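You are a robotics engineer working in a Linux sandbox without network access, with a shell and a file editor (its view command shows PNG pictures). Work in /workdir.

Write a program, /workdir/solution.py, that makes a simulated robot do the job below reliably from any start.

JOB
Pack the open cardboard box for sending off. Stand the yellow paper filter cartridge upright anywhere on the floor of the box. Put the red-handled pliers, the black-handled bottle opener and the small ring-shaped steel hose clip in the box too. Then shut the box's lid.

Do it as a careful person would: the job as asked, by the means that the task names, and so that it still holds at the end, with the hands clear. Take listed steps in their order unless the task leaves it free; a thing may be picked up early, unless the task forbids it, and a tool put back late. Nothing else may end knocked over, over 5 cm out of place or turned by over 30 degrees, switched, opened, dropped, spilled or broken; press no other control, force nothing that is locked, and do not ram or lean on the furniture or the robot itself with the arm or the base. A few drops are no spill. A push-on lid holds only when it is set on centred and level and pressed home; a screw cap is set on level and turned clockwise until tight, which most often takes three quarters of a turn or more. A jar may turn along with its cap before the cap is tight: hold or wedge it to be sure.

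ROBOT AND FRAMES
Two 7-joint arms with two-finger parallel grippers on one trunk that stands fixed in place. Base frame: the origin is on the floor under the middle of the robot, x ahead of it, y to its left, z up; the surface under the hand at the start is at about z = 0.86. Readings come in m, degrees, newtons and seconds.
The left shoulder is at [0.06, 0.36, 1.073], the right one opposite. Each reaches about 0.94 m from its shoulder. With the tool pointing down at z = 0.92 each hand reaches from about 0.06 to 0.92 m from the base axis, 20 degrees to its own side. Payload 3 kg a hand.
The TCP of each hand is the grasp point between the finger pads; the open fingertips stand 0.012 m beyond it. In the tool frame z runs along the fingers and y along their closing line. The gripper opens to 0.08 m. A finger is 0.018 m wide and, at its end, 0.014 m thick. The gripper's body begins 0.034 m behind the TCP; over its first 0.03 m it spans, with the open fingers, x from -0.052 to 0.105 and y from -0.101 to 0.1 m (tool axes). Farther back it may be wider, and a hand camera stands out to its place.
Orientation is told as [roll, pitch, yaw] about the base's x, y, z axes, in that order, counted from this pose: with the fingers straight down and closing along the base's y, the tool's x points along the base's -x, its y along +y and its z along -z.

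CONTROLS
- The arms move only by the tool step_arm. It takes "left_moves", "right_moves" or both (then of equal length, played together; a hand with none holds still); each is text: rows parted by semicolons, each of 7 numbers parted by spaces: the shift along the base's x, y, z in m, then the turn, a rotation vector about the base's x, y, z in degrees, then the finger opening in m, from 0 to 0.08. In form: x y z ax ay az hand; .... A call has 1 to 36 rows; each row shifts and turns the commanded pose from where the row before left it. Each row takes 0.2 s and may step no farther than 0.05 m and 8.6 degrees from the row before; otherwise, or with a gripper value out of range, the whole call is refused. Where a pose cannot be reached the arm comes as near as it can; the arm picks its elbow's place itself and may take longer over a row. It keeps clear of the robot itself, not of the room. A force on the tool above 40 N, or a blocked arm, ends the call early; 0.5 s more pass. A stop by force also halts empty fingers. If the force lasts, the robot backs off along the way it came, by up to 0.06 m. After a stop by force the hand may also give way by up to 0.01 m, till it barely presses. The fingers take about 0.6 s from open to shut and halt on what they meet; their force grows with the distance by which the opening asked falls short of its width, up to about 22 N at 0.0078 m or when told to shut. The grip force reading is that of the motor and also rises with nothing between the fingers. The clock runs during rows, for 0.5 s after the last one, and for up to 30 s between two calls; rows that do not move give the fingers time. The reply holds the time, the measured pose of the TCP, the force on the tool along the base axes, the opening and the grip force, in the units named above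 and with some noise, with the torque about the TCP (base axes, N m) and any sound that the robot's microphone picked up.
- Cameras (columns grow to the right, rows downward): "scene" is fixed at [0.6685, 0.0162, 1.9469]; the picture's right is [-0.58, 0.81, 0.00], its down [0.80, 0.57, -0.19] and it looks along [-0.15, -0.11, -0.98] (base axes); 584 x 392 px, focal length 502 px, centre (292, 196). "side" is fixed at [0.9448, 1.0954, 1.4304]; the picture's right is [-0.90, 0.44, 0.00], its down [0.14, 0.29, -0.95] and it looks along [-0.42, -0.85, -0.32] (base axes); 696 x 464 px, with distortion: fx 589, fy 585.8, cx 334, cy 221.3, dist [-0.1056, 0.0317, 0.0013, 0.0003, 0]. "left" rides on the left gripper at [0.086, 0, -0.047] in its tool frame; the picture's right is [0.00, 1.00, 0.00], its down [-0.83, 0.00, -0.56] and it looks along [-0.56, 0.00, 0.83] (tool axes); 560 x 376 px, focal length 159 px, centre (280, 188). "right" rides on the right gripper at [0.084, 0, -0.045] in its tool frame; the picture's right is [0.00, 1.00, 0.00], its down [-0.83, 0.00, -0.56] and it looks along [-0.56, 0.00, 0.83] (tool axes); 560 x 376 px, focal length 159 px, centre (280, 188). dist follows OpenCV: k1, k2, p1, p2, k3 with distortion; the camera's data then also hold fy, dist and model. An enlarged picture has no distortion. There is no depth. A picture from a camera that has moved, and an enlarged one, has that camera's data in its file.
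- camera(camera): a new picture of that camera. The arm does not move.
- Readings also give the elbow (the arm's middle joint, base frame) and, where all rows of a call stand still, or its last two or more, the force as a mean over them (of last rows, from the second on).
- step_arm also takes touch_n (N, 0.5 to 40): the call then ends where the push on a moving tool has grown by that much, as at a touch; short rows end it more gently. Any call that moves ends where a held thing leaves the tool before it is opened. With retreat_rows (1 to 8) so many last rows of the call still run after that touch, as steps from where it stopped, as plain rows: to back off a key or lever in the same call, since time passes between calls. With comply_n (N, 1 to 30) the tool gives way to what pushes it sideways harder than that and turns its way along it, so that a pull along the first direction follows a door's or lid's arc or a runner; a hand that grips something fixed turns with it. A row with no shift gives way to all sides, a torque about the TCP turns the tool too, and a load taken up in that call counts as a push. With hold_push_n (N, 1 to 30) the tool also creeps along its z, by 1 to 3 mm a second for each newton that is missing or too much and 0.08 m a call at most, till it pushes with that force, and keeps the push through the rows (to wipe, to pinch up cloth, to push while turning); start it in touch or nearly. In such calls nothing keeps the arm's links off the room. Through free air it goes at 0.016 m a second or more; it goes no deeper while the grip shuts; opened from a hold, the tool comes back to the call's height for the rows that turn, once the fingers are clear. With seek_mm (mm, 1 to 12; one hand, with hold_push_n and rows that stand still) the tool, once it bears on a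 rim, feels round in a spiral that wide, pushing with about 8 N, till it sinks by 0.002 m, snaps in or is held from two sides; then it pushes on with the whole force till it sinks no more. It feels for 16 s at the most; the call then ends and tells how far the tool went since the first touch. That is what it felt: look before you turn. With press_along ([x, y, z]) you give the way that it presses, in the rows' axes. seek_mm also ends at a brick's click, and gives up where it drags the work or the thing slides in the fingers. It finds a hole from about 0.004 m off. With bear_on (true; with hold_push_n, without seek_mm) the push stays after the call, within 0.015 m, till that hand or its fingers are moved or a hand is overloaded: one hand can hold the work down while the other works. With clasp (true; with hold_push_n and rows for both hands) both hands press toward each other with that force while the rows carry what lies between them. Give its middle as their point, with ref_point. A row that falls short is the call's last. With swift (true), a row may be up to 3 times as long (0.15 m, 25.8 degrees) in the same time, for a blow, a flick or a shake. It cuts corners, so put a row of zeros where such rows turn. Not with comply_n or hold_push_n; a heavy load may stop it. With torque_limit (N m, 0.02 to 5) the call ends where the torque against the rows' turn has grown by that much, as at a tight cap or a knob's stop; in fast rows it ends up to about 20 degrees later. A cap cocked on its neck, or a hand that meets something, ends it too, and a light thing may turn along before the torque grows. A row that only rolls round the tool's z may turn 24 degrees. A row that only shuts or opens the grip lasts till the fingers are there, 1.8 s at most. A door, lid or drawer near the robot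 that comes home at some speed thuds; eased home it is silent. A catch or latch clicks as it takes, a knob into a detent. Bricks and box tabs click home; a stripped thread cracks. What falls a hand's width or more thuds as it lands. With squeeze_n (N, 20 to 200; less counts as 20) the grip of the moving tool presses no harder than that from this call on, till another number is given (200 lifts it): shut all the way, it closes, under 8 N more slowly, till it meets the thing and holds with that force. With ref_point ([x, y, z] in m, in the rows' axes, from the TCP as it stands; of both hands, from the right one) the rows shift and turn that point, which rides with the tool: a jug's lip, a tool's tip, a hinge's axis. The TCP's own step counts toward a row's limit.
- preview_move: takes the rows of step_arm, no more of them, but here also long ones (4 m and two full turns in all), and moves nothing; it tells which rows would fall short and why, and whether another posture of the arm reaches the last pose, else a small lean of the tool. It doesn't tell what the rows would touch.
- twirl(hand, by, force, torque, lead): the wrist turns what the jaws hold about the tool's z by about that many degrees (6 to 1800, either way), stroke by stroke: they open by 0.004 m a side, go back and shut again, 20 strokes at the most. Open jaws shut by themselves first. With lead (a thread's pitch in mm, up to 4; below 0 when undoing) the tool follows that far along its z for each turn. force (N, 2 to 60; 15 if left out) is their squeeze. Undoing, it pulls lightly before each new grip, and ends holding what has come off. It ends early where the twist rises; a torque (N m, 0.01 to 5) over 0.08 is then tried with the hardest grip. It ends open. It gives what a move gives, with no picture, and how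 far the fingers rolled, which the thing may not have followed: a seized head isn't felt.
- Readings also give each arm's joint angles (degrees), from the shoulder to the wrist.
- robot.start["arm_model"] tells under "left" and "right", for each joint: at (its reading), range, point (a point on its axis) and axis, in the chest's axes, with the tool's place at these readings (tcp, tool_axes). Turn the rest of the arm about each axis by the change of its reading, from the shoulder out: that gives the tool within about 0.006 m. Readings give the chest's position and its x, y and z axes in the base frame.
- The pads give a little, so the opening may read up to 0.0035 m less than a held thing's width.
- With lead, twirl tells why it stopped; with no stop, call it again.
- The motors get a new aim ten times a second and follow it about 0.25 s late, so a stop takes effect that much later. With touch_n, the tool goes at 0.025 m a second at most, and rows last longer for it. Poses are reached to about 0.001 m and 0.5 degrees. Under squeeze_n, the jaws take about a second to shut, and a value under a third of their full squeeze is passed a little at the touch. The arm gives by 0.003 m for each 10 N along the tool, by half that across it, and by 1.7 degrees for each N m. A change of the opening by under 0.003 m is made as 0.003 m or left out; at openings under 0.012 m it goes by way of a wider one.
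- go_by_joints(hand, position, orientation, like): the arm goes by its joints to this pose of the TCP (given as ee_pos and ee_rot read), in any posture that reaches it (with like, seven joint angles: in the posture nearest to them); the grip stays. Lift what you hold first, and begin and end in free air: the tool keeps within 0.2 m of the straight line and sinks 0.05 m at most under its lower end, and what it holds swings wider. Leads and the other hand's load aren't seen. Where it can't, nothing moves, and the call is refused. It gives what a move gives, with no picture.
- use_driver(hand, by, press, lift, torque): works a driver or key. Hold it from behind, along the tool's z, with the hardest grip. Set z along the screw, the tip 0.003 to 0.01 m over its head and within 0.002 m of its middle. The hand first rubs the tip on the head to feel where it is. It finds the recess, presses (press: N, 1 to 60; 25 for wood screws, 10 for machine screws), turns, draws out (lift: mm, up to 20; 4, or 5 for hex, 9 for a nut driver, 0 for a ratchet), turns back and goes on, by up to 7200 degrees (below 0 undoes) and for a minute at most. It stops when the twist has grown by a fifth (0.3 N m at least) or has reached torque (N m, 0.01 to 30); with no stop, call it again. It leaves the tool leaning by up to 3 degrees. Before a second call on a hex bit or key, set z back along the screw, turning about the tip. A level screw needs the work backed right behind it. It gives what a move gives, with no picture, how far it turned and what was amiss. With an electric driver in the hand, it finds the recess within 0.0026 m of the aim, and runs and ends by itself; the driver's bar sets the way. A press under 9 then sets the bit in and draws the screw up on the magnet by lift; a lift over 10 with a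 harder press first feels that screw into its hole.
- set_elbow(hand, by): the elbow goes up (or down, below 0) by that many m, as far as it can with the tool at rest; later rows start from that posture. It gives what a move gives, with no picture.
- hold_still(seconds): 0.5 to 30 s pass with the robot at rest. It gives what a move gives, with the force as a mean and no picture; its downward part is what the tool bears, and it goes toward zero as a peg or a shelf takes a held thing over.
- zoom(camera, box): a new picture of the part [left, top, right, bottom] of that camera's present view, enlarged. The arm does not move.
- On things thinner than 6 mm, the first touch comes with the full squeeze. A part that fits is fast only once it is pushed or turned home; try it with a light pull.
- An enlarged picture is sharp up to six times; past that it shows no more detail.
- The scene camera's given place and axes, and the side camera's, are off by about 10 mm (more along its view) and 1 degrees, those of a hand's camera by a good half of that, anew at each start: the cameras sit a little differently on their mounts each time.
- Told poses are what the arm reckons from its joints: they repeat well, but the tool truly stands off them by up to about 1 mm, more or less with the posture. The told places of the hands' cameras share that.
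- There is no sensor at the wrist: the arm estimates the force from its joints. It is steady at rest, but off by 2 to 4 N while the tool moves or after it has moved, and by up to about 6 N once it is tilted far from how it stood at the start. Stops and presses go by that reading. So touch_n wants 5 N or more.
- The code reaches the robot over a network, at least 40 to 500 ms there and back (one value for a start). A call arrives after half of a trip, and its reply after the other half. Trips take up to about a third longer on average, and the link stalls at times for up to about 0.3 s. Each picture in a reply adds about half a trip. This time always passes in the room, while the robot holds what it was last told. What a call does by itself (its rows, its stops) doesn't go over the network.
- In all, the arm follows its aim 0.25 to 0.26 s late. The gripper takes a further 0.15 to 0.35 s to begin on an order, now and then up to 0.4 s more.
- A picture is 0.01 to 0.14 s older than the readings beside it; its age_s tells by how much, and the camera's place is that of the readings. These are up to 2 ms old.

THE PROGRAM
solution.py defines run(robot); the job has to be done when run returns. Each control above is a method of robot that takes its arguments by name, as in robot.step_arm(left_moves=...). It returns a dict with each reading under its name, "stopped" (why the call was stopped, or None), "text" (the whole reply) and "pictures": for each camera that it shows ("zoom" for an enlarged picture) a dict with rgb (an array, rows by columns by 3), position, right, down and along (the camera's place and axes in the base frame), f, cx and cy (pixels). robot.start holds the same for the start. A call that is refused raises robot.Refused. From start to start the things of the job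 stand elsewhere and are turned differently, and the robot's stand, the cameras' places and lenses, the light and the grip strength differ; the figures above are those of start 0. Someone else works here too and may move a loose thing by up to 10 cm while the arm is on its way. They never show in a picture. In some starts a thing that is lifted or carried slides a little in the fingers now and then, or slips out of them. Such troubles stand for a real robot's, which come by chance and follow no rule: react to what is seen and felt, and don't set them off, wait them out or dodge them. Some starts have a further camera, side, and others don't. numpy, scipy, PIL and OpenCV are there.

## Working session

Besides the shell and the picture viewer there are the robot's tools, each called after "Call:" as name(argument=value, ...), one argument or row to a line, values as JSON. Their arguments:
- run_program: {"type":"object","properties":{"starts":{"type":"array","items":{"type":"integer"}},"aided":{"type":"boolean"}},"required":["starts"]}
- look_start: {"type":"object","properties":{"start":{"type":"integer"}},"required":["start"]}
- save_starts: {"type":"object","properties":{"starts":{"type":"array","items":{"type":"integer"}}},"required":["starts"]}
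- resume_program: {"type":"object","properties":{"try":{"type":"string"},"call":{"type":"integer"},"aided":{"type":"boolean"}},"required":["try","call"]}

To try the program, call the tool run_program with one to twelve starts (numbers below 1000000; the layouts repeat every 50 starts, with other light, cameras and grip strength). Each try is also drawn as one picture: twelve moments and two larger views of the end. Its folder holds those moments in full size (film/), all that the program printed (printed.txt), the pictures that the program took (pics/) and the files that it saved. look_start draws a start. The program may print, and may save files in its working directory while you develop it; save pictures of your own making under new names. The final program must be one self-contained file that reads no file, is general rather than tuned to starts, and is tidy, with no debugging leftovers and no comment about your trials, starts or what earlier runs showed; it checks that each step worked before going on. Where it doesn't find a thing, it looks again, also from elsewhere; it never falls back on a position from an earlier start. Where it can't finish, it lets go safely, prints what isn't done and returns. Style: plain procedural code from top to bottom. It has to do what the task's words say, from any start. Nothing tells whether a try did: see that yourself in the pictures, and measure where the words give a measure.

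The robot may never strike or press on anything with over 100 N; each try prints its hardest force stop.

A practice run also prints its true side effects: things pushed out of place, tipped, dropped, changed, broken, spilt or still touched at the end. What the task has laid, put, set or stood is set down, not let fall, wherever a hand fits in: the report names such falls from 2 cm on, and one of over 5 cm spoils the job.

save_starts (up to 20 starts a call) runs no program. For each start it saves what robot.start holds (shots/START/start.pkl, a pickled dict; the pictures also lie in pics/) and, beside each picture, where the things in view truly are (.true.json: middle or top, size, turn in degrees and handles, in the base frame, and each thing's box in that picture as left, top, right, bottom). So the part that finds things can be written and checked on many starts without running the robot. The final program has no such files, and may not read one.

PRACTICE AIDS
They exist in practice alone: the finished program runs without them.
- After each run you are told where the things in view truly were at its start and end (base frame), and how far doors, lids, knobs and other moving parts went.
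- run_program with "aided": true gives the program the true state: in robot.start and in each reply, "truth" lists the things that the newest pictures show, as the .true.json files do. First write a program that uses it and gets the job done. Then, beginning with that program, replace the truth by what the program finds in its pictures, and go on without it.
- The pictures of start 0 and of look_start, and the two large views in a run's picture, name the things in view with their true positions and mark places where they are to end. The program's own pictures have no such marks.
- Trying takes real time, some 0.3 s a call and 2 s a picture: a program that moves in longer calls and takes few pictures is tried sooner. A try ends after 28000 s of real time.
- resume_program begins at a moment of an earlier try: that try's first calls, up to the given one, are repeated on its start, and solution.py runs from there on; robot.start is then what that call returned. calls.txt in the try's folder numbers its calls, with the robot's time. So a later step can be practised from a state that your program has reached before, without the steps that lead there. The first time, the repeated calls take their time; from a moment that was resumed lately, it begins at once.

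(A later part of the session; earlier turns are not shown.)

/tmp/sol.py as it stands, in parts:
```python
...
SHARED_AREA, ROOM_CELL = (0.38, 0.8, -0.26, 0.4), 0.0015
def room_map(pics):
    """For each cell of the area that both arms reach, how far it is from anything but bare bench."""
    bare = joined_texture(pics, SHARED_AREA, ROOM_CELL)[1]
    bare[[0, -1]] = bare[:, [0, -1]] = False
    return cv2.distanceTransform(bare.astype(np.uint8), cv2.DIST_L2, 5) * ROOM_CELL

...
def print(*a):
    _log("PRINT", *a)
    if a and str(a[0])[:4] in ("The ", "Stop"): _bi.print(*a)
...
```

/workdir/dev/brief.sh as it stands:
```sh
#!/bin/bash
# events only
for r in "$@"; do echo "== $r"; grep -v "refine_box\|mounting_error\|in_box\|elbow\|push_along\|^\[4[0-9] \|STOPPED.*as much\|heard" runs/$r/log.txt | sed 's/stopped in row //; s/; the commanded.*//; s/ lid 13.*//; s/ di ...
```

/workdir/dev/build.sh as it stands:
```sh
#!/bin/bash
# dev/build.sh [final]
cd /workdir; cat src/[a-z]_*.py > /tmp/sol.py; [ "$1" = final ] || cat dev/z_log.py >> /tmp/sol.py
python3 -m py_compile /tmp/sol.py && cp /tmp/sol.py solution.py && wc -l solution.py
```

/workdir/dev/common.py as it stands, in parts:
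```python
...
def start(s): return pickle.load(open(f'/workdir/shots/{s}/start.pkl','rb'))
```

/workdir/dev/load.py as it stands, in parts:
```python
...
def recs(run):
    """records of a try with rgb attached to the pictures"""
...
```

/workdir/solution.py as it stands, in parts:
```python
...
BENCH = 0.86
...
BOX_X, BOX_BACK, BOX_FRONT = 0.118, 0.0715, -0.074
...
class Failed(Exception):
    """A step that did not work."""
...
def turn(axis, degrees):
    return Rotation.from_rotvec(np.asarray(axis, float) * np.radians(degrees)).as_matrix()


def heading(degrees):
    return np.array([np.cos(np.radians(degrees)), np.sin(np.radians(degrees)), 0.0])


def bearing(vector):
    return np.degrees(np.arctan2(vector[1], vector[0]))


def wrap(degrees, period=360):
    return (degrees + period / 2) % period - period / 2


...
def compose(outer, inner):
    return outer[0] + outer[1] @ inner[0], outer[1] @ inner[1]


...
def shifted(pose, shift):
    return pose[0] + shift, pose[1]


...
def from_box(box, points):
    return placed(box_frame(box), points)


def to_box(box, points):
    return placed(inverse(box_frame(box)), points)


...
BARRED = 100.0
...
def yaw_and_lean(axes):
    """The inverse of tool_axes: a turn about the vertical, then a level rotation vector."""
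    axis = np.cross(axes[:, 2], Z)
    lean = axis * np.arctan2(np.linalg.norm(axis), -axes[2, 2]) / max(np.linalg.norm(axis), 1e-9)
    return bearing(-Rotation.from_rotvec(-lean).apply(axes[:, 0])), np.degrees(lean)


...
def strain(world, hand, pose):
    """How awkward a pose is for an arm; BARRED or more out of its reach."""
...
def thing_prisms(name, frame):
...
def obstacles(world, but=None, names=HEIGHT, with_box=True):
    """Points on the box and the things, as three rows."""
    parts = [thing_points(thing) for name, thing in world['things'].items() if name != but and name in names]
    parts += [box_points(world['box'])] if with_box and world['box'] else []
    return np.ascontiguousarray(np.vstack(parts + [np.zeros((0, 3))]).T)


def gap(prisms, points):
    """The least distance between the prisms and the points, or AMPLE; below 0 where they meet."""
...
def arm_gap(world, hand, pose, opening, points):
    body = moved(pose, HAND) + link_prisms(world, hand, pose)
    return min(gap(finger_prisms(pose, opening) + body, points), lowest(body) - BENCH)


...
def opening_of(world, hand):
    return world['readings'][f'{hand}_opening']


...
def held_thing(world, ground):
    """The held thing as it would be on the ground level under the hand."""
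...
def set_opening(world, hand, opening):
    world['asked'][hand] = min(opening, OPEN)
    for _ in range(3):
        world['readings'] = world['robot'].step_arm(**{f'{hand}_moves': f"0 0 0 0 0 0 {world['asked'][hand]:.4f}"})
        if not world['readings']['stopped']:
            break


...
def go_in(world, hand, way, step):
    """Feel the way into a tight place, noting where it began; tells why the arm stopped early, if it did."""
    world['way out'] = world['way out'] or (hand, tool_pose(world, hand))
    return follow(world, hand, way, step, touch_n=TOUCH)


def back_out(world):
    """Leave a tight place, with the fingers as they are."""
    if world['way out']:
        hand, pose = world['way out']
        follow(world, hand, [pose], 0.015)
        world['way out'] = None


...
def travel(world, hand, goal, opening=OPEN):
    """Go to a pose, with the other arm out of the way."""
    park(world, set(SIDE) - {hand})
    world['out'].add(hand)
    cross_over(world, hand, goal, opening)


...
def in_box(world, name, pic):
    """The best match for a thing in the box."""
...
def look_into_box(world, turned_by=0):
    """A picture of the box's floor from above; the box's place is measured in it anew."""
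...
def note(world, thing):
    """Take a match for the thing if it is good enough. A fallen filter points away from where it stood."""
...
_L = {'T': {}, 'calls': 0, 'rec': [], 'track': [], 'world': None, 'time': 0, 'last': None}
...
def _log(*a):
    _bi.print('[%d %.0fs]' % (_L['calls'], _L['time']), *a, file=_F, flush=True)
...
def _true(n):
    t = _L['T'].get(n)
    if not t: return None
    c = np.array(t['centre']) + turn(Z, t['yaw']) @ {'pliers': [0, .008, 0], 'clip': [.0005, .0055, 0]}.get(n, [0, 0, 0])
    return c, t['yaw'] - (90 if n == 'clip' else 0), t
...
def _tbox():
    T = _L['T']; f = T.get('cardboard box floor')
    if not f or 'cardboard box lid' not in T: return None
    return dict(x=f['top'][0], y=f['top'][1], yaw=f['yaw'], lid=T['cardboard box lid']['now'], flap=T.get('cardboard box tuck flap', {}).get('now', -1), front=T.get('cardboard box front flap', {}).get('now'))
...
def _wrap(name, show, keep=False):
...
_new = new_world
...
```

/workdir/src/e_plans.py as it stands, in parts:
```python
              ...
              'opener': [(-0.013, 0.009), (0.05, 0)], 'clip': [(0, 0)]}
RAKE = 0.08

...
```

```bash
cd /workdir && sed -i 's/^RAKE = 0.08/RAKE = 0.09/' src/e_plans.py && cat > dev/z_res2.py <<'E'

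class _R: pass
def _resumed(robot):
    r = _R(); r.start = _pk.load(open('/workdir/shots/202/start.pkl', 'rb'))
    w = _new(r); w.update(robot=robot, readings=robot.start); _L['world'] = w
    return w
new_world = _resumed
_survey = survey
def survey(world):
    _survey(world)
    check = look_into_box(world)
    for n in ('filter', 'pliers'):
        note(world, in_box(world, n, check))
    world['side'] = -1
    _log('things', {n: t['at'] for n, t in world['things'].items()})
def _rk(r, world, name, k):
    c, yaw, t = _true(name); return '%s try %d now at %s yaw %.0f tilt %s' % (name, k, np.round(to_box(_tbox(), c) * 1e3), wrap(yaw - _tbox()['yaw']), t['tilt'])
_wrap('rake', _rk)
E
dev/build.sh && cat dev/z_res2.py >> solution.py && python3 -m py_compile solution.py
```

```text
1921 solution.py
```

Call:
resume_program(
  try="034_start202",
  call=231,
  aided=true,
)

```text
start 202: the program ran to its end; ended at 881 s after 195 calls; force stops 0; side effects: none; picture: runs/036_start202/film.png
truly, at the start (base frame, m): new filter element middle [0.479, 0.069, 0.885], turned 36.0 degrees; cardboard box top [0.576, -0.176, 0.862], turned 94.0 degrees; pliers middle [0.496, 0.298, 0.868], turned -138.0 degrees; bottle opener middle [0.66, 0.134, 0.872], turned 137.0 degrees; hose clip middle [0.668, 0.023, 0.866], turned 94.0 degrees; cardboard box lid middle [0.46, -0.185, 0.977], turned to 130.1 degrees (shut 0.0, open 170.0); cardboard box tuck flap middle [0.422, -0.19, 1.048], turned to 59.0 degrees (shut 0.0, open 100.0); cardboard box middle [0.576, -0.176, 0.891], turned 94.0 degrees; cardboard box front flap middle [0.649, -0.17, 0.89], turned to 0.0 degrees (shut 0.0, open 88.0)
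truly, at the end (base frame, m): new filter element middle [0.557, -0.24, 0.887], turned -25.0 degrees; cardboard box top [0.576, -0.176, 0.862], turned 95.0 degrees; pliers middle [0.577, -0.178, 0.87], turned -53.0 degrees; bottle opener middle [0.603, -0.131, 0.876], turned -67.0 degrees; hose clip middle [0.556, -0.138, 0.882], turned 106.0 degrees; cardboard box lid middle [0.574, -0.176, 0.924], turned to -0.0 degrees (shut 0.0, open 170.0)
truly, parts that move: cardboard box lid turns from 0 (shut) to 170 (open) degrees: 130.1 at the start, -0 to 130.5 on the way, -0 at the end; cardboard box tuck flap turns from 0 (shut) to 100 (open) degrees: 59 at the start, 59 to 100 on the way, 100 at the end; cardboard box front flap turns from 0 (shut) to 88 (open) degrees: 0 at the start, 0 to 0 on the way, -0 at the end; breaker bar head turns from 0 (shut) to 90 (open) degrees: -0 at the start, -0 to -0 on the way, -0 at the end; ratchet drive square turns from 0 (shut) to 360 (open) degrees: -0 at the start, -0 to -0 on the way, -0 at the end; ratchet reversing dial turns from -25 (shut) to 25 (open) degrees: 25 at the start, 25 to 25 on the way, 25 at the end; bit ratchet drive socket turns from 0 (shut) to 360 (open) degrees: 0 at the start, 0 to 0 on the way, 0 at the end
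The box is packed and shut.
```

```bash
cd /workdir && grep -v "refine_box\|mounting_error\|in_box\|elbow\|push_along\|heard" runs/036_start202/log.txt | cut -c1-170 | head -40; python3 - <<'E'
import pickle
D=pickle.load(open('/workdir/runs/036_start202/rec.pkl','rb'))
for c,r in D['track']:
    if 60<=c<=85:
        t=[x for x in r.get('truth',[]) if x['name']=='bottle opener']
        print(c,r['right_ee_pos'],r['right_ee_rot'],r['right_opening'],r['right_contact_force'],t and (t[0]['centre'],t[0]['yaw'],t[0]['tilt']))
E
```

```text
[46 537s] on_bench opener 0.82 err [-1.8  1.1] 1 tilt 0
[46 537s] on_bench clip 0.83 err [ 0.3 -0.7] -4 tilt 0
[49 574s] things {'opener': array([ 0.52520324, -0.03393353,  0.86      ]), 'clip': array([0.66279487, 0.0223896 , 0.86      ]), 'filter': array([ 0.55625686, -0.23937601
[60 598s] STOPPED stopped in row 15 (right hand): the force on the tool changed by as much as was asked; the commanded pose now lies on the row's line, as far along as 
[64 605s] rake opener try 0 now at [239.  38. 871.] yaw 99 tilt 18
[64 605s] PRINT no hand has room to move the opener
[67 609s] on_bench opener 0.64 err [-1.4 -2.8] 1 tilt 18
[71 621s] close_look opener 0.82 err [-1.6 -0.5] 1 tilt 18
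[74 625s] close_look opener 0.84 err [-1.8 -0.3] 2 tilt 18
[74 625s] approach opener right direct True cost 1.9 lean 0 open 0.055
[92 655s] release f[-62  25  25]/-120/t0 p[ 2 -8  8]/-148/t1 o[ 41 -31  14]/-162/t19 lid 130.5 flap 59.0 front -0.0
[98 679s] close_look clip 0.79 err [-0.1 -0.7] -4 tilt 0
[101 684s] close_look clip 0.61 err [-0.8 -0.8] 3 tilt 0
[101 684s] approach clip right direct True cost 1.1 lean 0 open 0.079
[106 694s] STOPPED stopped in row 5 (right hand): the held thing left the tool; the commanded pose is now the measured one
[106 694s]   held clip off [-18   7 -69] yaw -0 tilt 0 op 0.0307 F 0.0 z 0.944
[106 694s] PRINT the clip slipped out of the fingers
[113 708s] on_bench clip 0.66 err [0.6 0.1] -3 tilt 0
[116 728s] close_look clip 0.87 err [ 1.2 -0.4] 9 tilt 0
[119 734s] close_look clip 0.85 err [ 1.1 -0.2] 3 tilt 0
[119 734s] approach clip left direct True cost 1.2 lean 28 open 0.079
[138 765s] release f[-62  25  25]/-120/t0 p[ 2 -8  8]/-148/t1 o[ 41 -31  14]/-162/t19 c[39 23 20]/-79/t0 lid 130.5 flap 59.0 front -0.0
[169 827s] STOPPED stopped in row 13 (right hand): the force on the tool changed by as much as was asked; the commanded pose now lies on the row's line, as far along as 
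[193 875s] PRINT The box is packed and shut.
[195 880s] END f[-62  25  25]/-120/t0 p[ 2 -8  8]/-148/t1 o[ 42 -31  14]/-162/t19 c[39 22 20]/-79/t0 lid -0.0 flap 100.0 front -0.0 real 667
60 [0.5387, -0.038, 0.8884] [0.2, 42.1, 94.9] 0.0 [-0.6, -2.1, -1.2] ([0.526, -0.032, 0.871], -164.0, 0)
62 [0.5309, 0.0522, 0.8881] [0.2, 42.1, 94.8] 0.0 [-0.6, -2.7, -1.9] ([0.517, 0.059, 0.871], -166.0, 18)
64 [0.5309, 0.0524, 0.9588] [0.1, 42.0, 94.8] 0.0 [0.7, -1.7, -0.8] ([0.517, 0.059, 0.871], -166.0, 18)
66 [0.4734, -0.0684, 1.1291] [0.2, -0.3, 35.2] 0.08 [0.8, -0.5, -0.1] ([0.517, 0.059, 0.871], -166.0, 18)
69 [0.5282, 0.0601, 0.945] [-0.2, 0.4, 14.5] 0.055 [-0.2, -1.3, 1.5] ([0.517, 0.059, 0.871], -166.0, 18)
73 [0.5278, 0.0615, 0.9097] [0.0, -0.1, 15.1] 0.055 [0.3, -1.0, 0.1] ([0.517, 0.059, 0.871], -166.0, 18)
76 [0.5276, 0.0615, 0.8744] [0.0, -0.1, 15.6] 0.055 [-1.2, -1.0, -0.2] ([0.517, 0.059, 0.871], -166.0, 18)
77 [0.5277, 0.0614, 0.8746] [0.0, -0.1, 15.6] 0.0191 [-1.1, -0.8, -0.1] ([0.517, 0.06, 0.871], -166.0, 18)
79 [0.5289, 0.0603, 0.9454] [-0.3, 0.7, 14.5] 0.0191 [0.4, -0.6, -0.5] ([0.517, 0.059, 0.942], -167.0, 19)
81 [0.5939, -0.1259, 0.9978] [5.7, -0.4, 109.0] 0.0191 [-1.0, -1.3, -0.3] ([0.596, -0.137, 0.995], -73.0, 12)
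84 [0.5904, -0.1243, 0.9679] [5.5, 0.1, 109.8] 0.0191 [-0.2, -1.4, 0.8] ([0.592, -0.135, 0.965], -72.0, 13)
```

```bash
cd /workdir && cat > dev/z_drop.py <<'E'

def _rk(r, world, name, k):
    c, yaw, t = _true(name); return '%s try %d now at %s yaw %.0f tilt %s' % (name, k, np.round(to_box(_tbox(), c) * 1e3), wrap(yaw - _tbox()['yaw']), t['tilt'])
_wrap('rake', _rk)
_wrap('best_rake', lambda r, w, t, s: '%s at %s yaw %.0f -> %s' % (t['name'], np.round(to_box(w['box'], t['at']) * 1e3), wrap(t['yaw'] - w['box']['yaw']), r and (r[0], np.round(np.linalg.norm(yaw_and_lean(r[1][1])[1])), np.round(wrap(bearing(r[2]) - w['box']['yaw'])))))
_put = put_in_box
def put_in_box(world):
    held = world['held']; name, hand, box = held['name'], held['hand'], world['box']
    done = _L.setdefault('dropped', set())
    if name in done or name not in _DROP: return _put(world)
    done.add(name)
    rng = np.random.default_rng(int(abs(box['x']) * 1e6) + len(name))
    walls = [(np.array([BOX_X, 0, BENCH]), 0), (np.array([-BOX_X, 0, BENCH]), 180), (np.array([0, BOX_FRONT, BENCH]), -90)]
    mid, out = min(walls, key=lambda w: np.linalg.norm(from_box(box, w[0])[:2] - [.6, .1]))
    pts = obstacles(world, name)
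    for _ in range(400):
        half = {'pliers': .028, 'opener': .02, 'filter': .022}[name]
        at = from_box(box, mid + (half + rng.uniform(.002, .035)) * heading(out) + rng.uniform(-.04, .04) * heading(out + 90))
        yaw = box['yaw'] + out + rng.choice([90, -90]) + rng.uniform(-20, 20)
        if not .53 < at[0] < .7: continue
        for h in (.025, .035, .045):
            frame = (at + h * Z, turn(Z, yaw) @ (turn(Y, 60) @ turn(Z, 180 * rng.integers(2)) if name == 'filter' else np.eye(3)))
            pose = compose(frame, held['grip']['pose'])
            if max(strain(world, hand, shifted(pose, u * Z)) for u in (0, .07)) < BARRED and min(arm_gap(world, hand, shifted(pose, u * Z), held['grip']['width'] + .012, pts) for u in (0, .03, .07)) > .003 and gap(thing_prisms(name, frame), pts) > .002: break
        else: continue
        travel(world, hand, shifted(pose, .07 * Z)); go_in(world, hand, [pose], .01)
        world['last seen'][name], world['held'] = held_thing(world, BENCH), None
        set_opening(world, hand, opening_of(world, hand) + .01); back_out(world)
        _log('DROPPED', _rk(0, world, name, -1))
        raise Failed('harness drop')
    _log('NO DROP', name)
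    return _put(world)
_DROP = ('filter', 'pliers', 'opener')
E
dev/build.sh && cat dev/z_drop.py >> solution.py && python3 -m py_compile solution.py; cat > dev/rk.sh <<'E'
for r in "$@"; do echo "== $r"; grep "DROP\|rake\|PRINT\|BLOCKER\|Error\|END" /workdir/runs/$r/log.txt | grep -v "harness" | sed 's/ lid .*//; s/PRINT //; s/ try -1//' | cut -c1-130; done
E
```

```text
1921 solution.py
```

Call:
run_program(
  starts=[52,53,56,60,64,72],
  aided=true,
)

```text
start 52: the program ran to its end; ended at 649 s after 345 calls; force stops 0; side effects: pliers was let fall 2 cm into its place; picture: runs/037_start52/film.png
truly, at the start (base frame, m): new filter element middle [0.479, 0.069, 0.885], turned 36.0 degrees; cardboard box top [0.576, -0.176, 0.862], turned 94.0 degrees; pliers middle [0.496, 0.298, 0.868], turned -138.0 degrees; bottle opener middle [0.66, 0.134, 0.872], turned 137.0 degrees; hose clip middle [0.668, 0.023, 0.866], turned 94.0 degrees; cardboard box lid middle [0.46, -0.185, 0.977], turned to 130.1 degrees (shut 0.0, open 170.0); cardboard box tuck flap middle [0.422, -0.19, 1.048], turned to 59.0 degrees (shut 0.0, open 100.0); cardboard box middle [0.576, -0.176, 0.891], turned 94.0 degrees; cardboard box front flap middle [0.649, -0.17, 0.89], turned to 0.0 degrees (shut 0.0, open 88.0); breaker bar head middle [0.776, 0.111, 0.866], turned to -0.0 degrees (shut 0.0, open 90.0); parts tray middle [0.75, 0.335, 0.87], turned -94.0 degrees; long extension bar middle [0.785, 0.054, 0.866], turned -174.0 degrees; breaker bar middle [0.775, 0.046, 0.867], turned 89.0 degrees; medium extension bar middle [0.795, 0.075, 0.866], turned 163.0 degrees
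truly, at the end (base frame, m): new filter element middle [0.555, -0.239, 0.887], turned -120.0 degrees; cardboard box top [0.576, -0.176, 0.862], turned 94.0 degrees; pliers middle [0.591, 0.012, 0.869], turned -164.0 degrees; bottle opener middle [0.66, 0.134, 0.872], turned 137.0 degrees; hose clip middle [0.671, 0.018, 0.866], turned 94.0 degrees; cardboard box lid middle [0.46, -0.185, 0.977], turned to 130.1 degrees (shut 0.0, open 170.0); cardboard box tuck flap middle [0.422, -0.19, 1.048], turned to 59.0 degrees (shut 0.0, open 100.0)
truly, parts that move: cardboard box lid turns from 0 (shut) to 170 (open) degrees: 130.1 at the start, 130.1 to 130.1 on the way, 130.1 at the end; cardboard box tuck flap turns from 0 (shut) to 100 (open) degrees: 59 at the start, 59 to 59 on the way, 59 at the end; cardboard box front flap turns from 0 (shut) to 88 (open) degrees: 0 at the start, 0 to 0 on the way, -0 at the end; breaker bar head turns from 0 (shut) to 90 (open) degrees: -0 at the start, -0 to -0 on the way, -0 at the end; ratchet drive square turns from 0 (shut) to 360 (open) degrees: -0 at the start, -0 to -0 on the way, -0 at the end; ratchet reversing dial turns from -25 (shut) to 25 (open) degrees: 25 at the start, 25 to 25 on the way, 25 at the end; bit ratchet drive socket turns from 0 (shut) to 360 (open) degrees: 0 at the start, 0 to 0 on the way, 0 at the end
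Stopped: no hand has room to move the pliers. Not packed: pliers, opener, clip. The lid is not shut.

start 53: the program ran to its end; ended at 744 s after 462 calls; force stops 0; side effects: pliers was let fall 2 cm into its place; picture: runs/037_start53/film.png
truly, at the start (base frame, m): new filter element middle [0.526, 0.067, 0.885], turned -115.0 degrees; cardboard box top [0.527, -0.339, 0.862], turned 149.0 degrees; pliers middle [0.544, 0.389, 0.868], turned 75.0 degrees; bottle opener middle [0.628, 0.289, 0.872], turned -85.0 degrees; hose clip middle [0.619, 0.151, 0.866], turned 108.0 degrees; cardboard box lid middle [0.468, -0.439, 0.977], turned to 130.1 degrees (shut 0.0, open 170.0); cardboard box tuck flap middle [0.45, -0.474, 1.048], turned to 59.0 degrees (shut 0.0, open 100.0); cardboard box front flap middle [0.564, -0.276, 0.89], turned to 0.0 degrees (shut 0.0, open 88.0); cardboard box middle [0.527, -0.339, 0.891], turned 149.0 degrees; long extension bar middle [0.785, 0.104, 0.866], turned -174.0 degrees; breaker bar middle [0.775, 0.096, 0.867], turned 89.0 degrees; medium extension bar middle [0.795, 0.125, 0.866], turned 163.0 degrees; ratchet middle [0.804, 0.119, 0.871], turned -89.0 degrees; 13 mm socket middle [0.82, 0.17, 0.873], turned -82.0 degrees; 12 mm socket middle [0.821, 0.152, 0.873], turned -65.0 degrees; 11 mm socket middle [0.821, 0.136, 0.873], turned -55.0 degrees
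truly, at the end (base frame, m): new filter element middle [0.46, -0.327, 0.887], turned 102.0 degrees; cardboard box top [0.527, -0.339, 0.862], turned 150.0 degrees; pliers middle [0.525, -0.332, 0.87], turned 117.0 degrees; bottle opener middle [0.577, -0.333, 0.872], turned 133.0 degrees; hose clip middle [0.544, -0.368, 0.879], turned 7.0 degrees; cardboard box lid middle [0.526, -0.341, 0.924], turned to -0.0 degrees (shut 0.0, open 170.0)
truly, parts that move: cardboard box lid turns from 0 (shut) to 170 (open) degrees: 130.1 at the start, -0 to 130.2 on the way, -0 at the end; cardboard box tuck flap turns from 0 (shut) to 100 (open) degrees: 59 at the start, 59 to 100 on the way, 100 at the end; cardboard box front flap turns from 0 (shut) to 88 (open) degrees: 0 at the start, 0 to 0 on the way, 0 at the end; ratchet drive square turns from 0 (shut) to 360 (open) degrees: -0 at the start, -0 to -0 on the way, -0 at the end; breaker bar head turns from 0 (shut) to 90 (open) degrees: -0 at the start, -0 to -0 on the way, -0 at the end; bit ratchet drive socket turns from 0 (shut) to 360 (open) degrees: 0 at the start, 0 to 0 on the way, 0 at the end
The box is packed and shut.

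start 56: the program ran to its end; ended at 558 s after 268 calls; force stops 0; side effects: none; picture: runs/037_start56/film.png
truly, at the start (base frame, m): new filter element middle [0.59, 0.073, 0.885], turned -155.0 degrees; cardboard box top [0.631, -0.296, 0.862], turned -104.0 degrees; pliers middle [0.497, 0.3, 0.868], turned -169.0 degrees; bottle opener middle [0.666, 0.143, 0.872], turned -85.0 degrees; hose clip middle [0.505, -0.019, 0.866], turned 171.0 degrees; cardboard box lid middle [0.744, -0.324, 0.977], turned to 130.1 degrees (shut 0.0, open 170.0); cardboard box tuck flap middle [0.782, -0.331, 1.048], turned to 59.0 degrees (shut 0.0, open 100.0); cardboard box front flap middle [0.56, -0.279, 0.89], turned to 0.0 degrees (shut 0.0, open 88.0); cardboard box middle [0.631, -0.296, 0.891], turned -104.0 degrees
truly, at the end (base frame, m): new filter element middle [0.621, -0.215, 0.887], turned 152.0 degrees; cardboard box top [0.632, -0.298, 0.862], turned -104.0 degrees; pliers middle [0.615, -0.295, 0.87], turned -134.0 degrees; bottle opener middle [0.666, 0.143, 0.872], turned -85.0 degrees; hose clip middle [0.505, -0.019, 0.866], turned 171.0 degrees; cardboard box lid middle [0.745, -0.326, 0.977], turned to 130.5 degrees (shut 0.0, open 170.0)
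truly, parts that move: cardboard box lid turns from 0 (shut) to 170 (open) degrees: 130.1 at the start, 130.1 to 130.5 on the way, 130.5 at the end; cardboard box tuck flap turns from 0 (shut) to 100 (open) degrees: 59 at the start, 59 to 59 on the way, 59 at the end; cardboard box front flap turns from 0 (shut) to 88 (open) degrees: 0 at the start, 0 to 0 on the way, 0 at the end; breaker bar head turns from 0 (shut) to 90 (open) degrees: -0 at the start, -0 to -0 on the way, -0 at the end; ratchet drive square turns from 0 (shut) to 360 (open) degrees: -0 at the start, -0 to -0 on the way, -0 at the end; bit ratchet drive socket turns from 0 (shut) to 360 (open) degrees: 0 at the start, 0 to 0 on the way, 0 at the end
Stopped: no hand has room to move the opener. Not packed: opener, clip. The lid is not shut.

start 60: the program ran to its end; ended at 276 s after 159 calls; force stops 0; side effects: pliers was let fall 4 cm into its place; picture: runs/037_start60/film.png
truly, at the start (base frame, m): new filter element middle [0.577, 0.11, 0.885], turned -143.0 degrees; cardboard box top [0.609, -0.143, 0.862], turned -179.0 degrees; pliers middle [0.508, 0.317, 0.868], turned 83.0 degrees; bottle opener middle [0.691, 0.092, 0.872], turned 99.0 degrees; hose clip middle [0.471, 0.032, 0.866], turned -88.0 degrees; cardboard box lid middle [0.611, -0.259, 0.977], turned to 130.1 degrees (shut 0.0, open 170.0); cardboard box tuck flap middle [0.613, -0.298, 1.048], turned to 59.0 degrees (shut 0.0, open 100.0); cardboard box middle [0.609, -0.143, 0.891], turned -179.0 degrees; parts tray middle [0.75, 0.335, 0.87], turned -94.0 degrees; breaker bar head middle [0.776, 0.112, 0.866], turned to -0.0 degrees (shut 0.0, open 90.0); cardboard box front flap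 middle [0.608, -0.07, 0.89], turned to 0.0 degrees (shut 0.0, open 88.0); 13 mm socket middle [0.82, 0.121, 0.873], turned -82.0 degrees; 12 mm socket middle [0.821, 0.103, 0.873], turned -65.0 degrees; long extension bar middle [0.785, 0.054, 0.866], turned -174.0 degrees; medium extension bar middle [0.795, 0.075, 0.866], turned 163.0 degrees; 11 mm socket middle [0.821, 0.086, 0.873], turned -55.0 degrees
truly, at the end (base frame, m): new filter element middle [0.548, -0.164, 0.887], turned -160.0 degrees; cardboard box top [0.609, -0.143, 0.862], turned -179.0 degrees; pliers middle [0.593, -0.029, 0.868], turned 3.0 degrees; bottle opener middle [0.691, 0.092, 0.872], turned 99.0 degrees; hose clip middle [0.471, 0.032, 0.866], turned -88.0 degrees; cardboard box lid middle [0.611, -0.259, 0.977], turned to 130.1 degrees (shut 0.0, open 170.0); cardboard box tuck flap middle [0.613, -0.298, 1.048], turned to 59.0 degrees (shut 0.0, open 100.0)
truly, parts that move: cardboard box lid turns from 0 (shut) to 170 (open) degrees: 130.1 at the start, 130.1 to 130.1 on the way, 130.1 at the end; cardboard box tuck flap turns from 0 (shut) to 100 (open) degrees: 59 at the start, 59 to 59 on the way, 59 at the end; breaker bar head turns from 0 (shut) to 90 (open) degrees: -0 at the start, -0 to -0 on the way, -0 at the end; cardboard box front flap turns from 0 (shut) to 88 (open) degrees: 0 at the start, 0 to 0 on the way, -0 at the end; ratchet drive square turns from 0 (shut) to 360 (open) degrees: -0 at the start, -0 to -0 on the way, -0 at the end; ratchet reversing dial turns from -25 (shut) to 25 (open) degrees: 25 at the start, 25 to 25 on the way, 25 at the end
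Stopped: no hand has room to move the pliers. Not packed: pliers, opener, clip. The lid is not shut.

start 64: the program ran to its end; ended at 910 s after 505 calls; force stops 0; side effects: pliers was let fall 2 cm into its place; picture: runs/037_start64/film.png
truly, at the start (base frame, m): new filter element middle [0.511, 0.123, 0.885], turned -164.0 degrees; cardboard box top [0.574, -0.283, 0.862], turned -163.0 degrees; pliers middle [0.571, 0.343, 0.868], turned -29.0 degrees; bottle opener middle [0.671, 0.105, 0.872], turned 143.0 degrees; hose clip middle [0.662, -0.027, 0.866], turned 52.0 degrees; cardboard box lid middle [0.608, -0.394, 0.977], turned to 130.1 degrees (shut 0.0, open 170.0); cardboard box tuck flap middle [0.621, -0.431, 1.048], turned to 59.0 degrees (shut 0.0, open 100.0); cardboard box middle [0.574, -0.283, 0.891], turned -163.0 degrees; cardboard box front flap middle [0.552, -0.213, 0.89], turned to 0.0 degrees (shut 0.0, open 88.0)
truly, at the end (base frame, m): new filter element middle [0.641, -0.288, 0.887], turned -94.0 degrees; cardboard box top [0.574, -0.283, 0.862], turned -163.0 degrees; pliers middle [0.577, -0.28, 0.87], turned 49.0 degrees; bottle opener middle [0.529, -0.264, 0.876], turned 35.0 degrees; hose clip middle [0.549, -0.302, 0.882], turned -122.0 degrees; cardboard box lid middle [0.575, -0.285, 0.924], turned to -0.0 degrees (shut 0.0, open 170.0)
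truly, parts that move: cardboard box lid turns from 0 (shut) to 170 (open) degrees: 130.1 at the start, -0 to 130.2 on the way, -0 at the end; cardboard box tuck flap turns from 0 (shut) to 100 (open) degrees: 59 at the start, 59 to 100 on the way, 100 at the end; cardboard box front flap turns from 0 (shut) to 88 (open) degrees: 0 at the start, 0 to 0 on the way, -0 at the end; breaker bar head turns from 0 (shut) to 90 (open) degrees: -0 at the start, -0 to -0 on the way, -0 at the end; ratchet drive square turns from 0 (shut) to 360 (open) degrees: -0 at the start, -0 to -0 on the way, -0 at the end; ratchet reversing dial turns from -25 (shut) to 25 (open) degrees: 25 at the start, 25 to 25 on the way, 25 at the end; bit ratchet drive socket turns from 0 (shut) to 360 (open) degrees: 0 at the start, 0 to 0 on the way, 0 at the end
The box is packed and shut.

start 72: the program ran to its end; ended at 335 s after 127 calls; force stops 0; side effects: new filter tipped; picture: runs/037_start72/film.png
truly, at the start (base frame, m): new filter element middle [0.674, 0.208, 0.885], turned 47.0 degrees; cardboard box top [0.568, -0.282, 0.862], turned 75.0 degrees; pliers middle [0.56, 0.098, 0.868], turned 180.0 degrees; bottle opener middle [0.61, 0.352, 0.872], turned 45.0 degrees; hose clip middle [0.674, -0.012, 0.866], turned 50.0 degrees; cardboard box lid middle [0.456, -0.252, 0.977], turned to 130.1 degrees (shut 0.0, open 170.0); cardboard box tuck flap middle [0.418, -0.243, 1.048], turned to 59.0 degrees (shut 0.0, open 100.0); cardboard box middle [0.568, -0.282, 0.891], turned 75.0 degrees; breaker bar head middle [0.776, 0.112, 0.866], turned to -0.0 degrees (shut 0.0, open 90.0); breaker bar middle [0.775, 0.046, 0.867], turned 89.0 degrees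; long extension bar middle [0.785, 0.054, 0.866], turned -174.0 degrees; cardboard box front flap middle [0.639, -0.301, 0.89], turned to 0.0 degrees (shut 0.0, open 88.0); medium extension bar middle [0.795, 0.075, 0.866], turned 163.0 degrees; ratchet middle [0.804, 0.07, 0.871], turned -89.0 degrees; ratchet reversing dial middle [0.811, 0.024, 0.875], turned to 25.0 degrees (shut -25.0, open 25.0); socket tin middle [0.798, 0.05, 0.869], turned -90.0 degrees
truly, at the end (base frame, m): new filter element middle [0.647, -0.121, 0.882], turned 90.0 degrees; cardboard box top [0.568, -0.282, 0.862], turned 75.0 degrees; pliers middle [0.56, 0.098, 0.868], turned 180.0 degrees; bottle opener middle [0.61, 0.352, 0.872], turned 45.0 degrees; hose clip middle [0.674, -0.012, 0.866], turned 50.0 degrees; cardboard box lid middle [0.456, -0.252, 0.977], turned to 130.1 degrees (shut 0.0, open 170.0); cardboard box tuck flap middle [0.418, -0.243, 1.048], turned to 59.0 degrees (shut 0.0, open 100.0)
truly, parts that move: cardboard box lid turns from 0 (shut) to 170 (open) degrees: 130.1 at the start, 130.1 to 130.1 on the way, 130.1 at the end; cardboard box tuck flap turns from 0 (shut) to 100 (open) degrees: 59 at the start, 59 to 59 on the way, 59 at the end; breaker bar head turns from 0 (shut) to 90 (open) degrees: -0 at the start, -0 to -0 on the way, -0 at the end; cardboard box front flap turns from 0 (shut) to 88 (open) degrees: 0 at the start, 0 to 0 on the way, 0 at the end; ratchet reversing dial turns from -25 (shut) to 25 (open) degrees: 25 at the start, 25 to 25 on the way, 25 at the end; ratchet drive square turns from 0 (shut) to 360 (open) degrees: -0 at the start, -0 to -0 on the way, -0 at the end
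Stopped: no hand has room to move the filter. Not packed: filter, pliers, opener, clip. The lid is not shut.
```

```bash
cd /workdir && bash dev/rk.sh 037_start{52,53,56,60,64,72} | uniq -f2 | awk '!/no hand has room/ || !seen[$0 ~ /x/]++' ; dev/brief.sh 037_start56 | grep -v "on_bench\|close_look" | head -30
```

```text
== 037_start52
[71 126s] DROPPED filter now at [169. -19. 882.] yaw 12 tilt 90
[81 159s] best_rake filter at [168. -19. 860.] yaw -79 -> ('left', np.float64(15.0), np.float64(0.0))
[92 180s] rake filter try 0 now at [187. -19. 882.] yaw 12 tilt 90
[92 180s] no hand has room to move the filter
[104 218s] best_rake filter at [187. -22. 860.] yaw -80 -> ('left', np.float64(15.0), np.float64(0.0))
[115 239s] rake filter try 1 now at [212. -20. 882.] yaw 11 tilt 90
[127 269s] best_rake filter at [210. -23. 860.] yaw -77 -> ('left', np.float64(15.0), np.float64(15.0))
[138 290s] rake filter try 2 now at [233. -12. 882.] yaw -168 tilt 90
[285 515s] DROPPED pliers now at [179. -30. 869.] yaw 102 tilt 7
[300 554s] best_rake pliers at [177. -36. 860.] yaw 100 -> None
[300 554s] rake pliers try 0 now at [179. -30. 869.] yaw 102 tilt 7
[307 567s] best_rake pliers at [177. -36. 860.] yaw 100 -> None
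[307 567s] rake pliers try 1 now at [179. -30. 869.] yaw 102 tilt 7
[314 580s] best_rake pliers at [177. -36. 860.] yaw 100 -> None
[314 580s] rake pliers try 2 now at [179. -30. 869.] yaw 102 tilt 7
[321 597s] best_rake pliers at [177. -36. 860.] yaw 100 -> None
[321 597s] rake pliers try 3 now at [179. -30. 869.] yaw 102 tilt 7
[328 611s] best_rake pliers at [177. -36. 860.] yaw 100 -> None
[328 611s] rake pliers try 4 now at [179. -30. 869.] yaw 102 tilt 7
[335 626s] best_rake pliers at [177. -36. 860.] yaw 100 -> None
[335 626s] rake pliers try 5 now at [179. -30. 869.] yaw 102 tilt 7
[342 641s] best_rake pliers at [177. -36. 860.] yaw 100 -> None
[342 641s] rake pliers try 6 now at [179. -30. 869.] yaw 102 tilt 7
[345 649s] END f[-61  25  25]/146/t0
== 037_start53
[72 119s] DROPPED filter now at [  63. -130.  882.] yaw -103 tilt 90
[82 146s] best_rake filter at [  64. -131.  860.] yaw -13 -> ('right', np.float64(15.0), np.float64(-90.0))
[90 159s] rake filter try 0 now at [  65. -149.  882.] yaw 77 tilt 90
[100 186s] best_rake filter at [  65. -150.  860.] yaw -14 -> ('right', np.float64(15.0), np.float64(-90.0))
[108 199s] rake filter try 1 now at [  66. -167.  882.] yaw 78 tilt 90
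[189 314s] the pliers slipped out of the fingers
[237 386s] DROPPED pliers now at [  28. -160.  868.] yaw -162 tilt 179
[247 397s] best_rake pliers at [  22. -146.  860.] yaw -162 -> ('right', np.float64(15.0), np.float64(-90.0))
[255 411s] rake pliers try 0 now at [  25. -225.  868.] yaw 170 tilt 179
[351 555s] the opener slipped out of the fingers
[460 740s] The box is packed and shut.
[462 744s] END f[64 23 25]/-48/t0 p[10  2  8]/-33/t179 o[-40 -30  10]/-17/t143 c[-26  12  17]/127/t21
== 037_start56
[63 97s] NO DROP filter
[65 103s] the filter slipped out of the fingers
[123 203s] DROPPED pliers now at [-160.  -25.  868.] yaw -95 tilt 1
[133 228s] best_rake pliers at [-161.  -24.  860.] yaw -95 -> ('right', np.float64(15.0), np.float64(-180.0))
[141 243s] rake pliers try 0 now at [-230.  -21.  868.] yaw -71 tilt 1
[151 272s] best_rake pliers at [-219.  -18.  860.] yaw -85 -> ('left', np.float64(28.0), np.float64(-165.0))
[162 296s] rake pliers try 1 now at [-270.  -21.  868.] yaw -42 tilt 1
[178 351s] the pliers slipped out of the fingers
[222 446s] best_rake pliers at [-199.  -17.  860.] yaw -40 -> ('left', np.float64(15.0), np.float64(-165.0))
[233 469s] rake pliers try 2 now at [-245.  -40.  868.] yaw -18 tilt 1
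[266 541s] rake opener try 0 now at [-436.  -74.  872.] yaw 19 tilt 0
[266 541s] rake opener try 1 now at [-436.  -74.  872.] yaw 19 tilt 0
[266 541s] rake opener try 2 now at [-436.  -74.  872.] yaw 19 tilt 0
[266 541s] rake opener try 3 now at [-436.  -74.  872.] yaw 19 tilt 0
[266 541s] rake opener try 4 now at [-436.  -74.  872.] yaw 19 tilt 0
[266 541s] rake opener try 5 now at [-436.  -74.  872.] yaw 19 tilt 0
[266 541s] rake opener try 6 now at [-436.  -74.  872.] yaw 19 tilt 0
[268 558s] END f[-78 -31  25]/-104/t0 p[  5 -10   8]/-30/t1
== 037_start60
[65 117s] NO DROP filter
[103 179s] DROPPED pliers now at [  14. -122.  868.] yaw -178 tilt 1
[115 204s] best_rake pliers at [  15. -123.  860.] yaw -178 -> None
[115 204s] rake pliers try 0 now at [  14. -122.  868.] yaw -178 tilt 1
[122 216s] best_rake pliers at [  15. -123.  860.] yaw -178 -> None
[122 216s] rake pliers try 1 now at [  14. -122.  868.] yaw -178 tilt 1
[129 225s] best_rake pliers at [  15. -123.  860.] yaw -178 -> None
[129 225s] rake pliers try 2 now at [  14. -122.  868.] yaw -178 tilt 1
[136 234s] best_rake pliers at [  15. -123.  860.] yaw -178 -> None
[136 234s] rake pliers try 3 now at [  14. -122.  868.] yaw -178 tilt 1
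[143 246s] best_rake pliers at [  15. -123.  860.] yaw -178 -> None
[143 246s] rake pliers try 4 now at [  14. -122.  868.] yaw -178 tilt 1
[150 258s] best_rake pliers at [  15. -123.  860.] yaw -178 -> None
[150 258s] rake pliers try 5 now at [  14. -122.  868.] yaw -178 tilt 1
[157 270s] best_rake pliers at [  15. -123.  860.] yaw -178 -> None
[157 270s] rake pliers try 6 now at [  14. -122.  868.] yaw -178 tilt 1
[159 276s] END f[61 20 25]/19/t0 p[  14 -122    6]/-178/t1
== 037_start64
[72 128s] DROPPED filter now at [ -39. -130.  882.] yaw 105 tilt 90
[82 151s] best_rake filter at [ -39. -130.  860.] yaw -162 -> ('left', np.float64(15.0), np.float64(-90.0))
[92 175s] rake filter try 0 now at [ -41. -157.  882.] yaw 104 tilt 90
[104 202s] best_rake filter at [ -40. -156.  860.] yaw -166 -> ('left', np.float64(15.0), np.float64(-90.0))
[114 225s] rake filter try 1 now at [ -45. -182.  882.] yaw -76 tilt 90
[260 456s] DROPPED pliers now at [ -12. -132.  868.] yaw 169 tilt 1
[270 465s] best_rake pliers at [ -11. -133.  860.] yaw 169 -> ('left', np.float64(15.0), np.float64(-90.0))
[280 490s] rake pliers try 0 now at [   5. -144.  868.] yaw 145 tilt 1
[370 652s] DROPPED opener now at [  10. -107.  871.] yaw 5 tilt 18
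[383 673s] best_rake opener at [  12. -106.  860.] yaw 5 -> ('left', np.float64(15.0), np.float64(-90.0))
[393 698s] rake opener try 0 now at [  11. -198.  871.] yaw 4 tilt 18
[502 905s] The box is packed and shut.
[505 910s] END f[-63  24  25]/69/t0 p[ 0 -9  8]/-148/t1 o[ 37 -31  14]/-162/t20 c[26 15 20]/-49/t2
== 037_start72
[72 136s] DROPPED filter now at [176. -35. 882.] yaw 15 tilt 90
[82 170s] best_rake filter at [176. -35. 860.] yaw -77 -> None
[82 170s] rake filter try 0 now at [176. -35. 882.] yaw 15 tilt 90
[89 199s] best_rake filter at [176. -35. 860.] yaw -77 -> None
[89 199s] rake filter try 1 now at [176. -35. 882.] yaw 15 tilt 90
[96 220s] best_rake filter at [176. -35. 860.] yaw -77 -> None
[96 220s] rake filter try 2 now at [176. -35. 882.] yaw 15 tilt 90
[103 242s] best_rake filter at [176. -35. 860.] yaw -77 -> None
[103 242s] rake filter try 3 now at [176. -35. 882.] yaw 15 tilt 90
[110 271s] best_rake filter at [176. -35. 860.] yaw -77 -> None
[110 271s] rake filter try 4 now at [176. -35. 882.] yaw 15 tilt 90
[117 295s] best_rake filter at [176. -35. 860.] yaw -77 -> None
[117 295s] rake filter try 5 now at [176. -35. 882.] yaw 15 tilt 90
[124 325s] best_rake filter at [176. -35. 860.] yaw -77 -> None
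[124 325s] rake filter try 6 now at [176. -35. 882.] yaw 15 tilt 90
[127 335s] END 
== 037_start56
[58 91s] approach filter right True cost 0.3 lean 0 open 0.078
[63 97s] NO DROP filter
[65 103s] STOPPED 22 (right hand): the held thing left the tool
[65 103s]   held filter off [  1  27 -92] yaw 0 tilt 0 op 0.0339 F 0.1 z 0.998
[65 103s] PRINT the filter slipped out of the fingers
[86 137s] approach pliers left False cost 2.8 lean 0 open 0.080
[103 159s] release f[-77 -30  25]/-104/t0
[111 188s] approach pliers right True cost 1.3 lean 0 open 0.080
[123 203s] DROPPED pliers try -1 now at [-160.  -25.  868.] yaw -95 tilt 1
[123 203s] PRINT harness drop
[133 228s] best_rake pliers at [-161.  -24.  860.] yaw -95 -> ('right', np.float64(15.0), np.float64(-180.0))
[141 243s] rake pliers try 0 now at [-230.  -21.  868.] yaw -71 tilt 1
[141 243s] PRINT no hand has room to move the pliers
[151 272s] best_rake pliers at [-219.  -18.  860.] yaw -85 -> ('left', np.float64(28.0), np.float64(-165.0))
[162 296s] rake pliers try 1 now at [-270.  -21.  868.] yaw -42 tilt 1
[162 296s] PRINT no hand has room to move the pliers
[173 341s] approach pliers right True cost 1.3 lean 0 open 0.080
[178 351s] STOPPED 5 (right hand): the held thing left the tool
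[178 351s]   held pliers off [  5  -1 -70] yaw -11 tilt 1 op 0.0405 F 1.3 z 0.943
[178 351s] PRINT the pliers slipped out of the fingers
[189 376s] approach pliers right True cost 1.3 lean 0 open 0.080
[194 382s] STOPPED 5 (right hand): the held thing left the tool
[194 382s]   held pliers off [  3   2 -58] yaw -1 tilt 1 op 0.0393 F 0.0 z 0.931
[194 382s] PRINT the pliers slipped out of the fingers
[205 410s] approach pliers right True cost 1.3 lean 0 open 0.080
[212 419s] STOPPED 9 (right hand): the held thing left the tool
[212 419s]   held pliers off [-25 -37 -92] yaw 12 tilt 1 op 0.0384 F 0.1 z 0.966
[212 419s] PRINT the pliers slipped out of the fingers
[222 446s] best_rake pliers at [-199.  -17.  860.] yaw -40 -> ('left', np.float64(15.0), np.float64(-165.0))
```

```bash
cd /workdir && cat > dev/t_rake2.py <<'E'
exec(open('/workdir/dev/load.py').read())
exec(open('/workdir/src/h_job.py').read())
def state(run,call,n):
    D=recs(run); L=[x for x in D['rec'] if x['call']<=call]
    W=dict(box=L[-1]['box'],things=L[-1]['things'],unreached=[],side=-1,shoulder={'left':np.array([.06,.36,1.073]),'right':np.array([.06,-.36,1.073])})
    pics=[D['fill'](x['out']) for x in L if x['fn']=='look'][-5:]
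    W['room']=room_map(pics); return W,W['things'][n]
CASES=[('037_start52',300,'pliers'),('037_start60',115,'pliers'),('037_start72',82,'filter'),('037_start52',81,'filter'),('037_start64',270,'pliers'),('037_start64',383,'opener')]
if __name__=='__main__':
    ims=[]
    for run,call,n in CASES[:3]:
        W,t=state(run,call,n)
        im=cv2.cvtColor(np.clip(W['room']*4000,0,255).astype(np.uint8),cv2.COLOR_GRAY2BGR)
        for q in obstacles(W).T[::5]:
            c=np.round((q[:2]-SHARED_AREA[::2])/ROOM_CELL).astype(int)
            if (c>=0).all() and (c<im.shape[:2]).all(): im[c[0],c[1]]=(0,0,255)
        ims.append(im[::-1,::-1])
    cv2.imwrite('dev/m.png',np.hstack(ims))
E
python3 dev/t_rake2.py; grep -n "in_box filter\|approach filter" runs/037_start56/log.txt | cut -c1-100 | head -5; grep -n "def bench_texture" -A16 src/b_pictures.py
```

```text
12:[58 91s] approach filter right direct True cost 0.3 lean 0 open 0.078
19:[71 106s] in_box filter 1.00 err [0.6 3. ] -0 tilt 0
79:[266 541s] in_box filter 1.00 err [0.9 2.7] -0 tilt 0
77:def bench_texture(pic, area, cell):
78-    """The fine pattern of the bench top from above, and where bare bench is seen."""
79-    light, valid = plan_view(pic, log_light(pic), area, BENCH, cell)
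80-    rgb, _ = plan_view(pic, pic['rgb'].astype(np.float32), area, BENCH, cell)
81-    slant = np.linalg.norm(lattice(np.arange(area[0], area[1], cell), np.arange(area[2], area[3], cell))
82-                           - pic['position'][:2], axis=1).reshape(valid.shape) / (pic['position'][2] - BENCH)
83-    valid &= slant < 1.1
84-    rgb = blur(rgb, 1)
85-    pattern = blur(light, 0.8) - blur(light, 5)
86-    odd = (np.ptp(rgb, axis=-1) > 0.3 * rgb.max(-1) + 5) | (np.abs(pattern) > 0.3) | ~valid
87-    return np.clip(pattern, -0.15, 0.15), cv2.dilate(odd.astype(np.uint8), disc(3)) == 0
88-
89-
90-def joined_texture(pics, area, cell):
91-    pattern, bare = 0, np.False_
92-    for pic in pics:
93-        part, seen = bench_texture(pic, area, cell)
```

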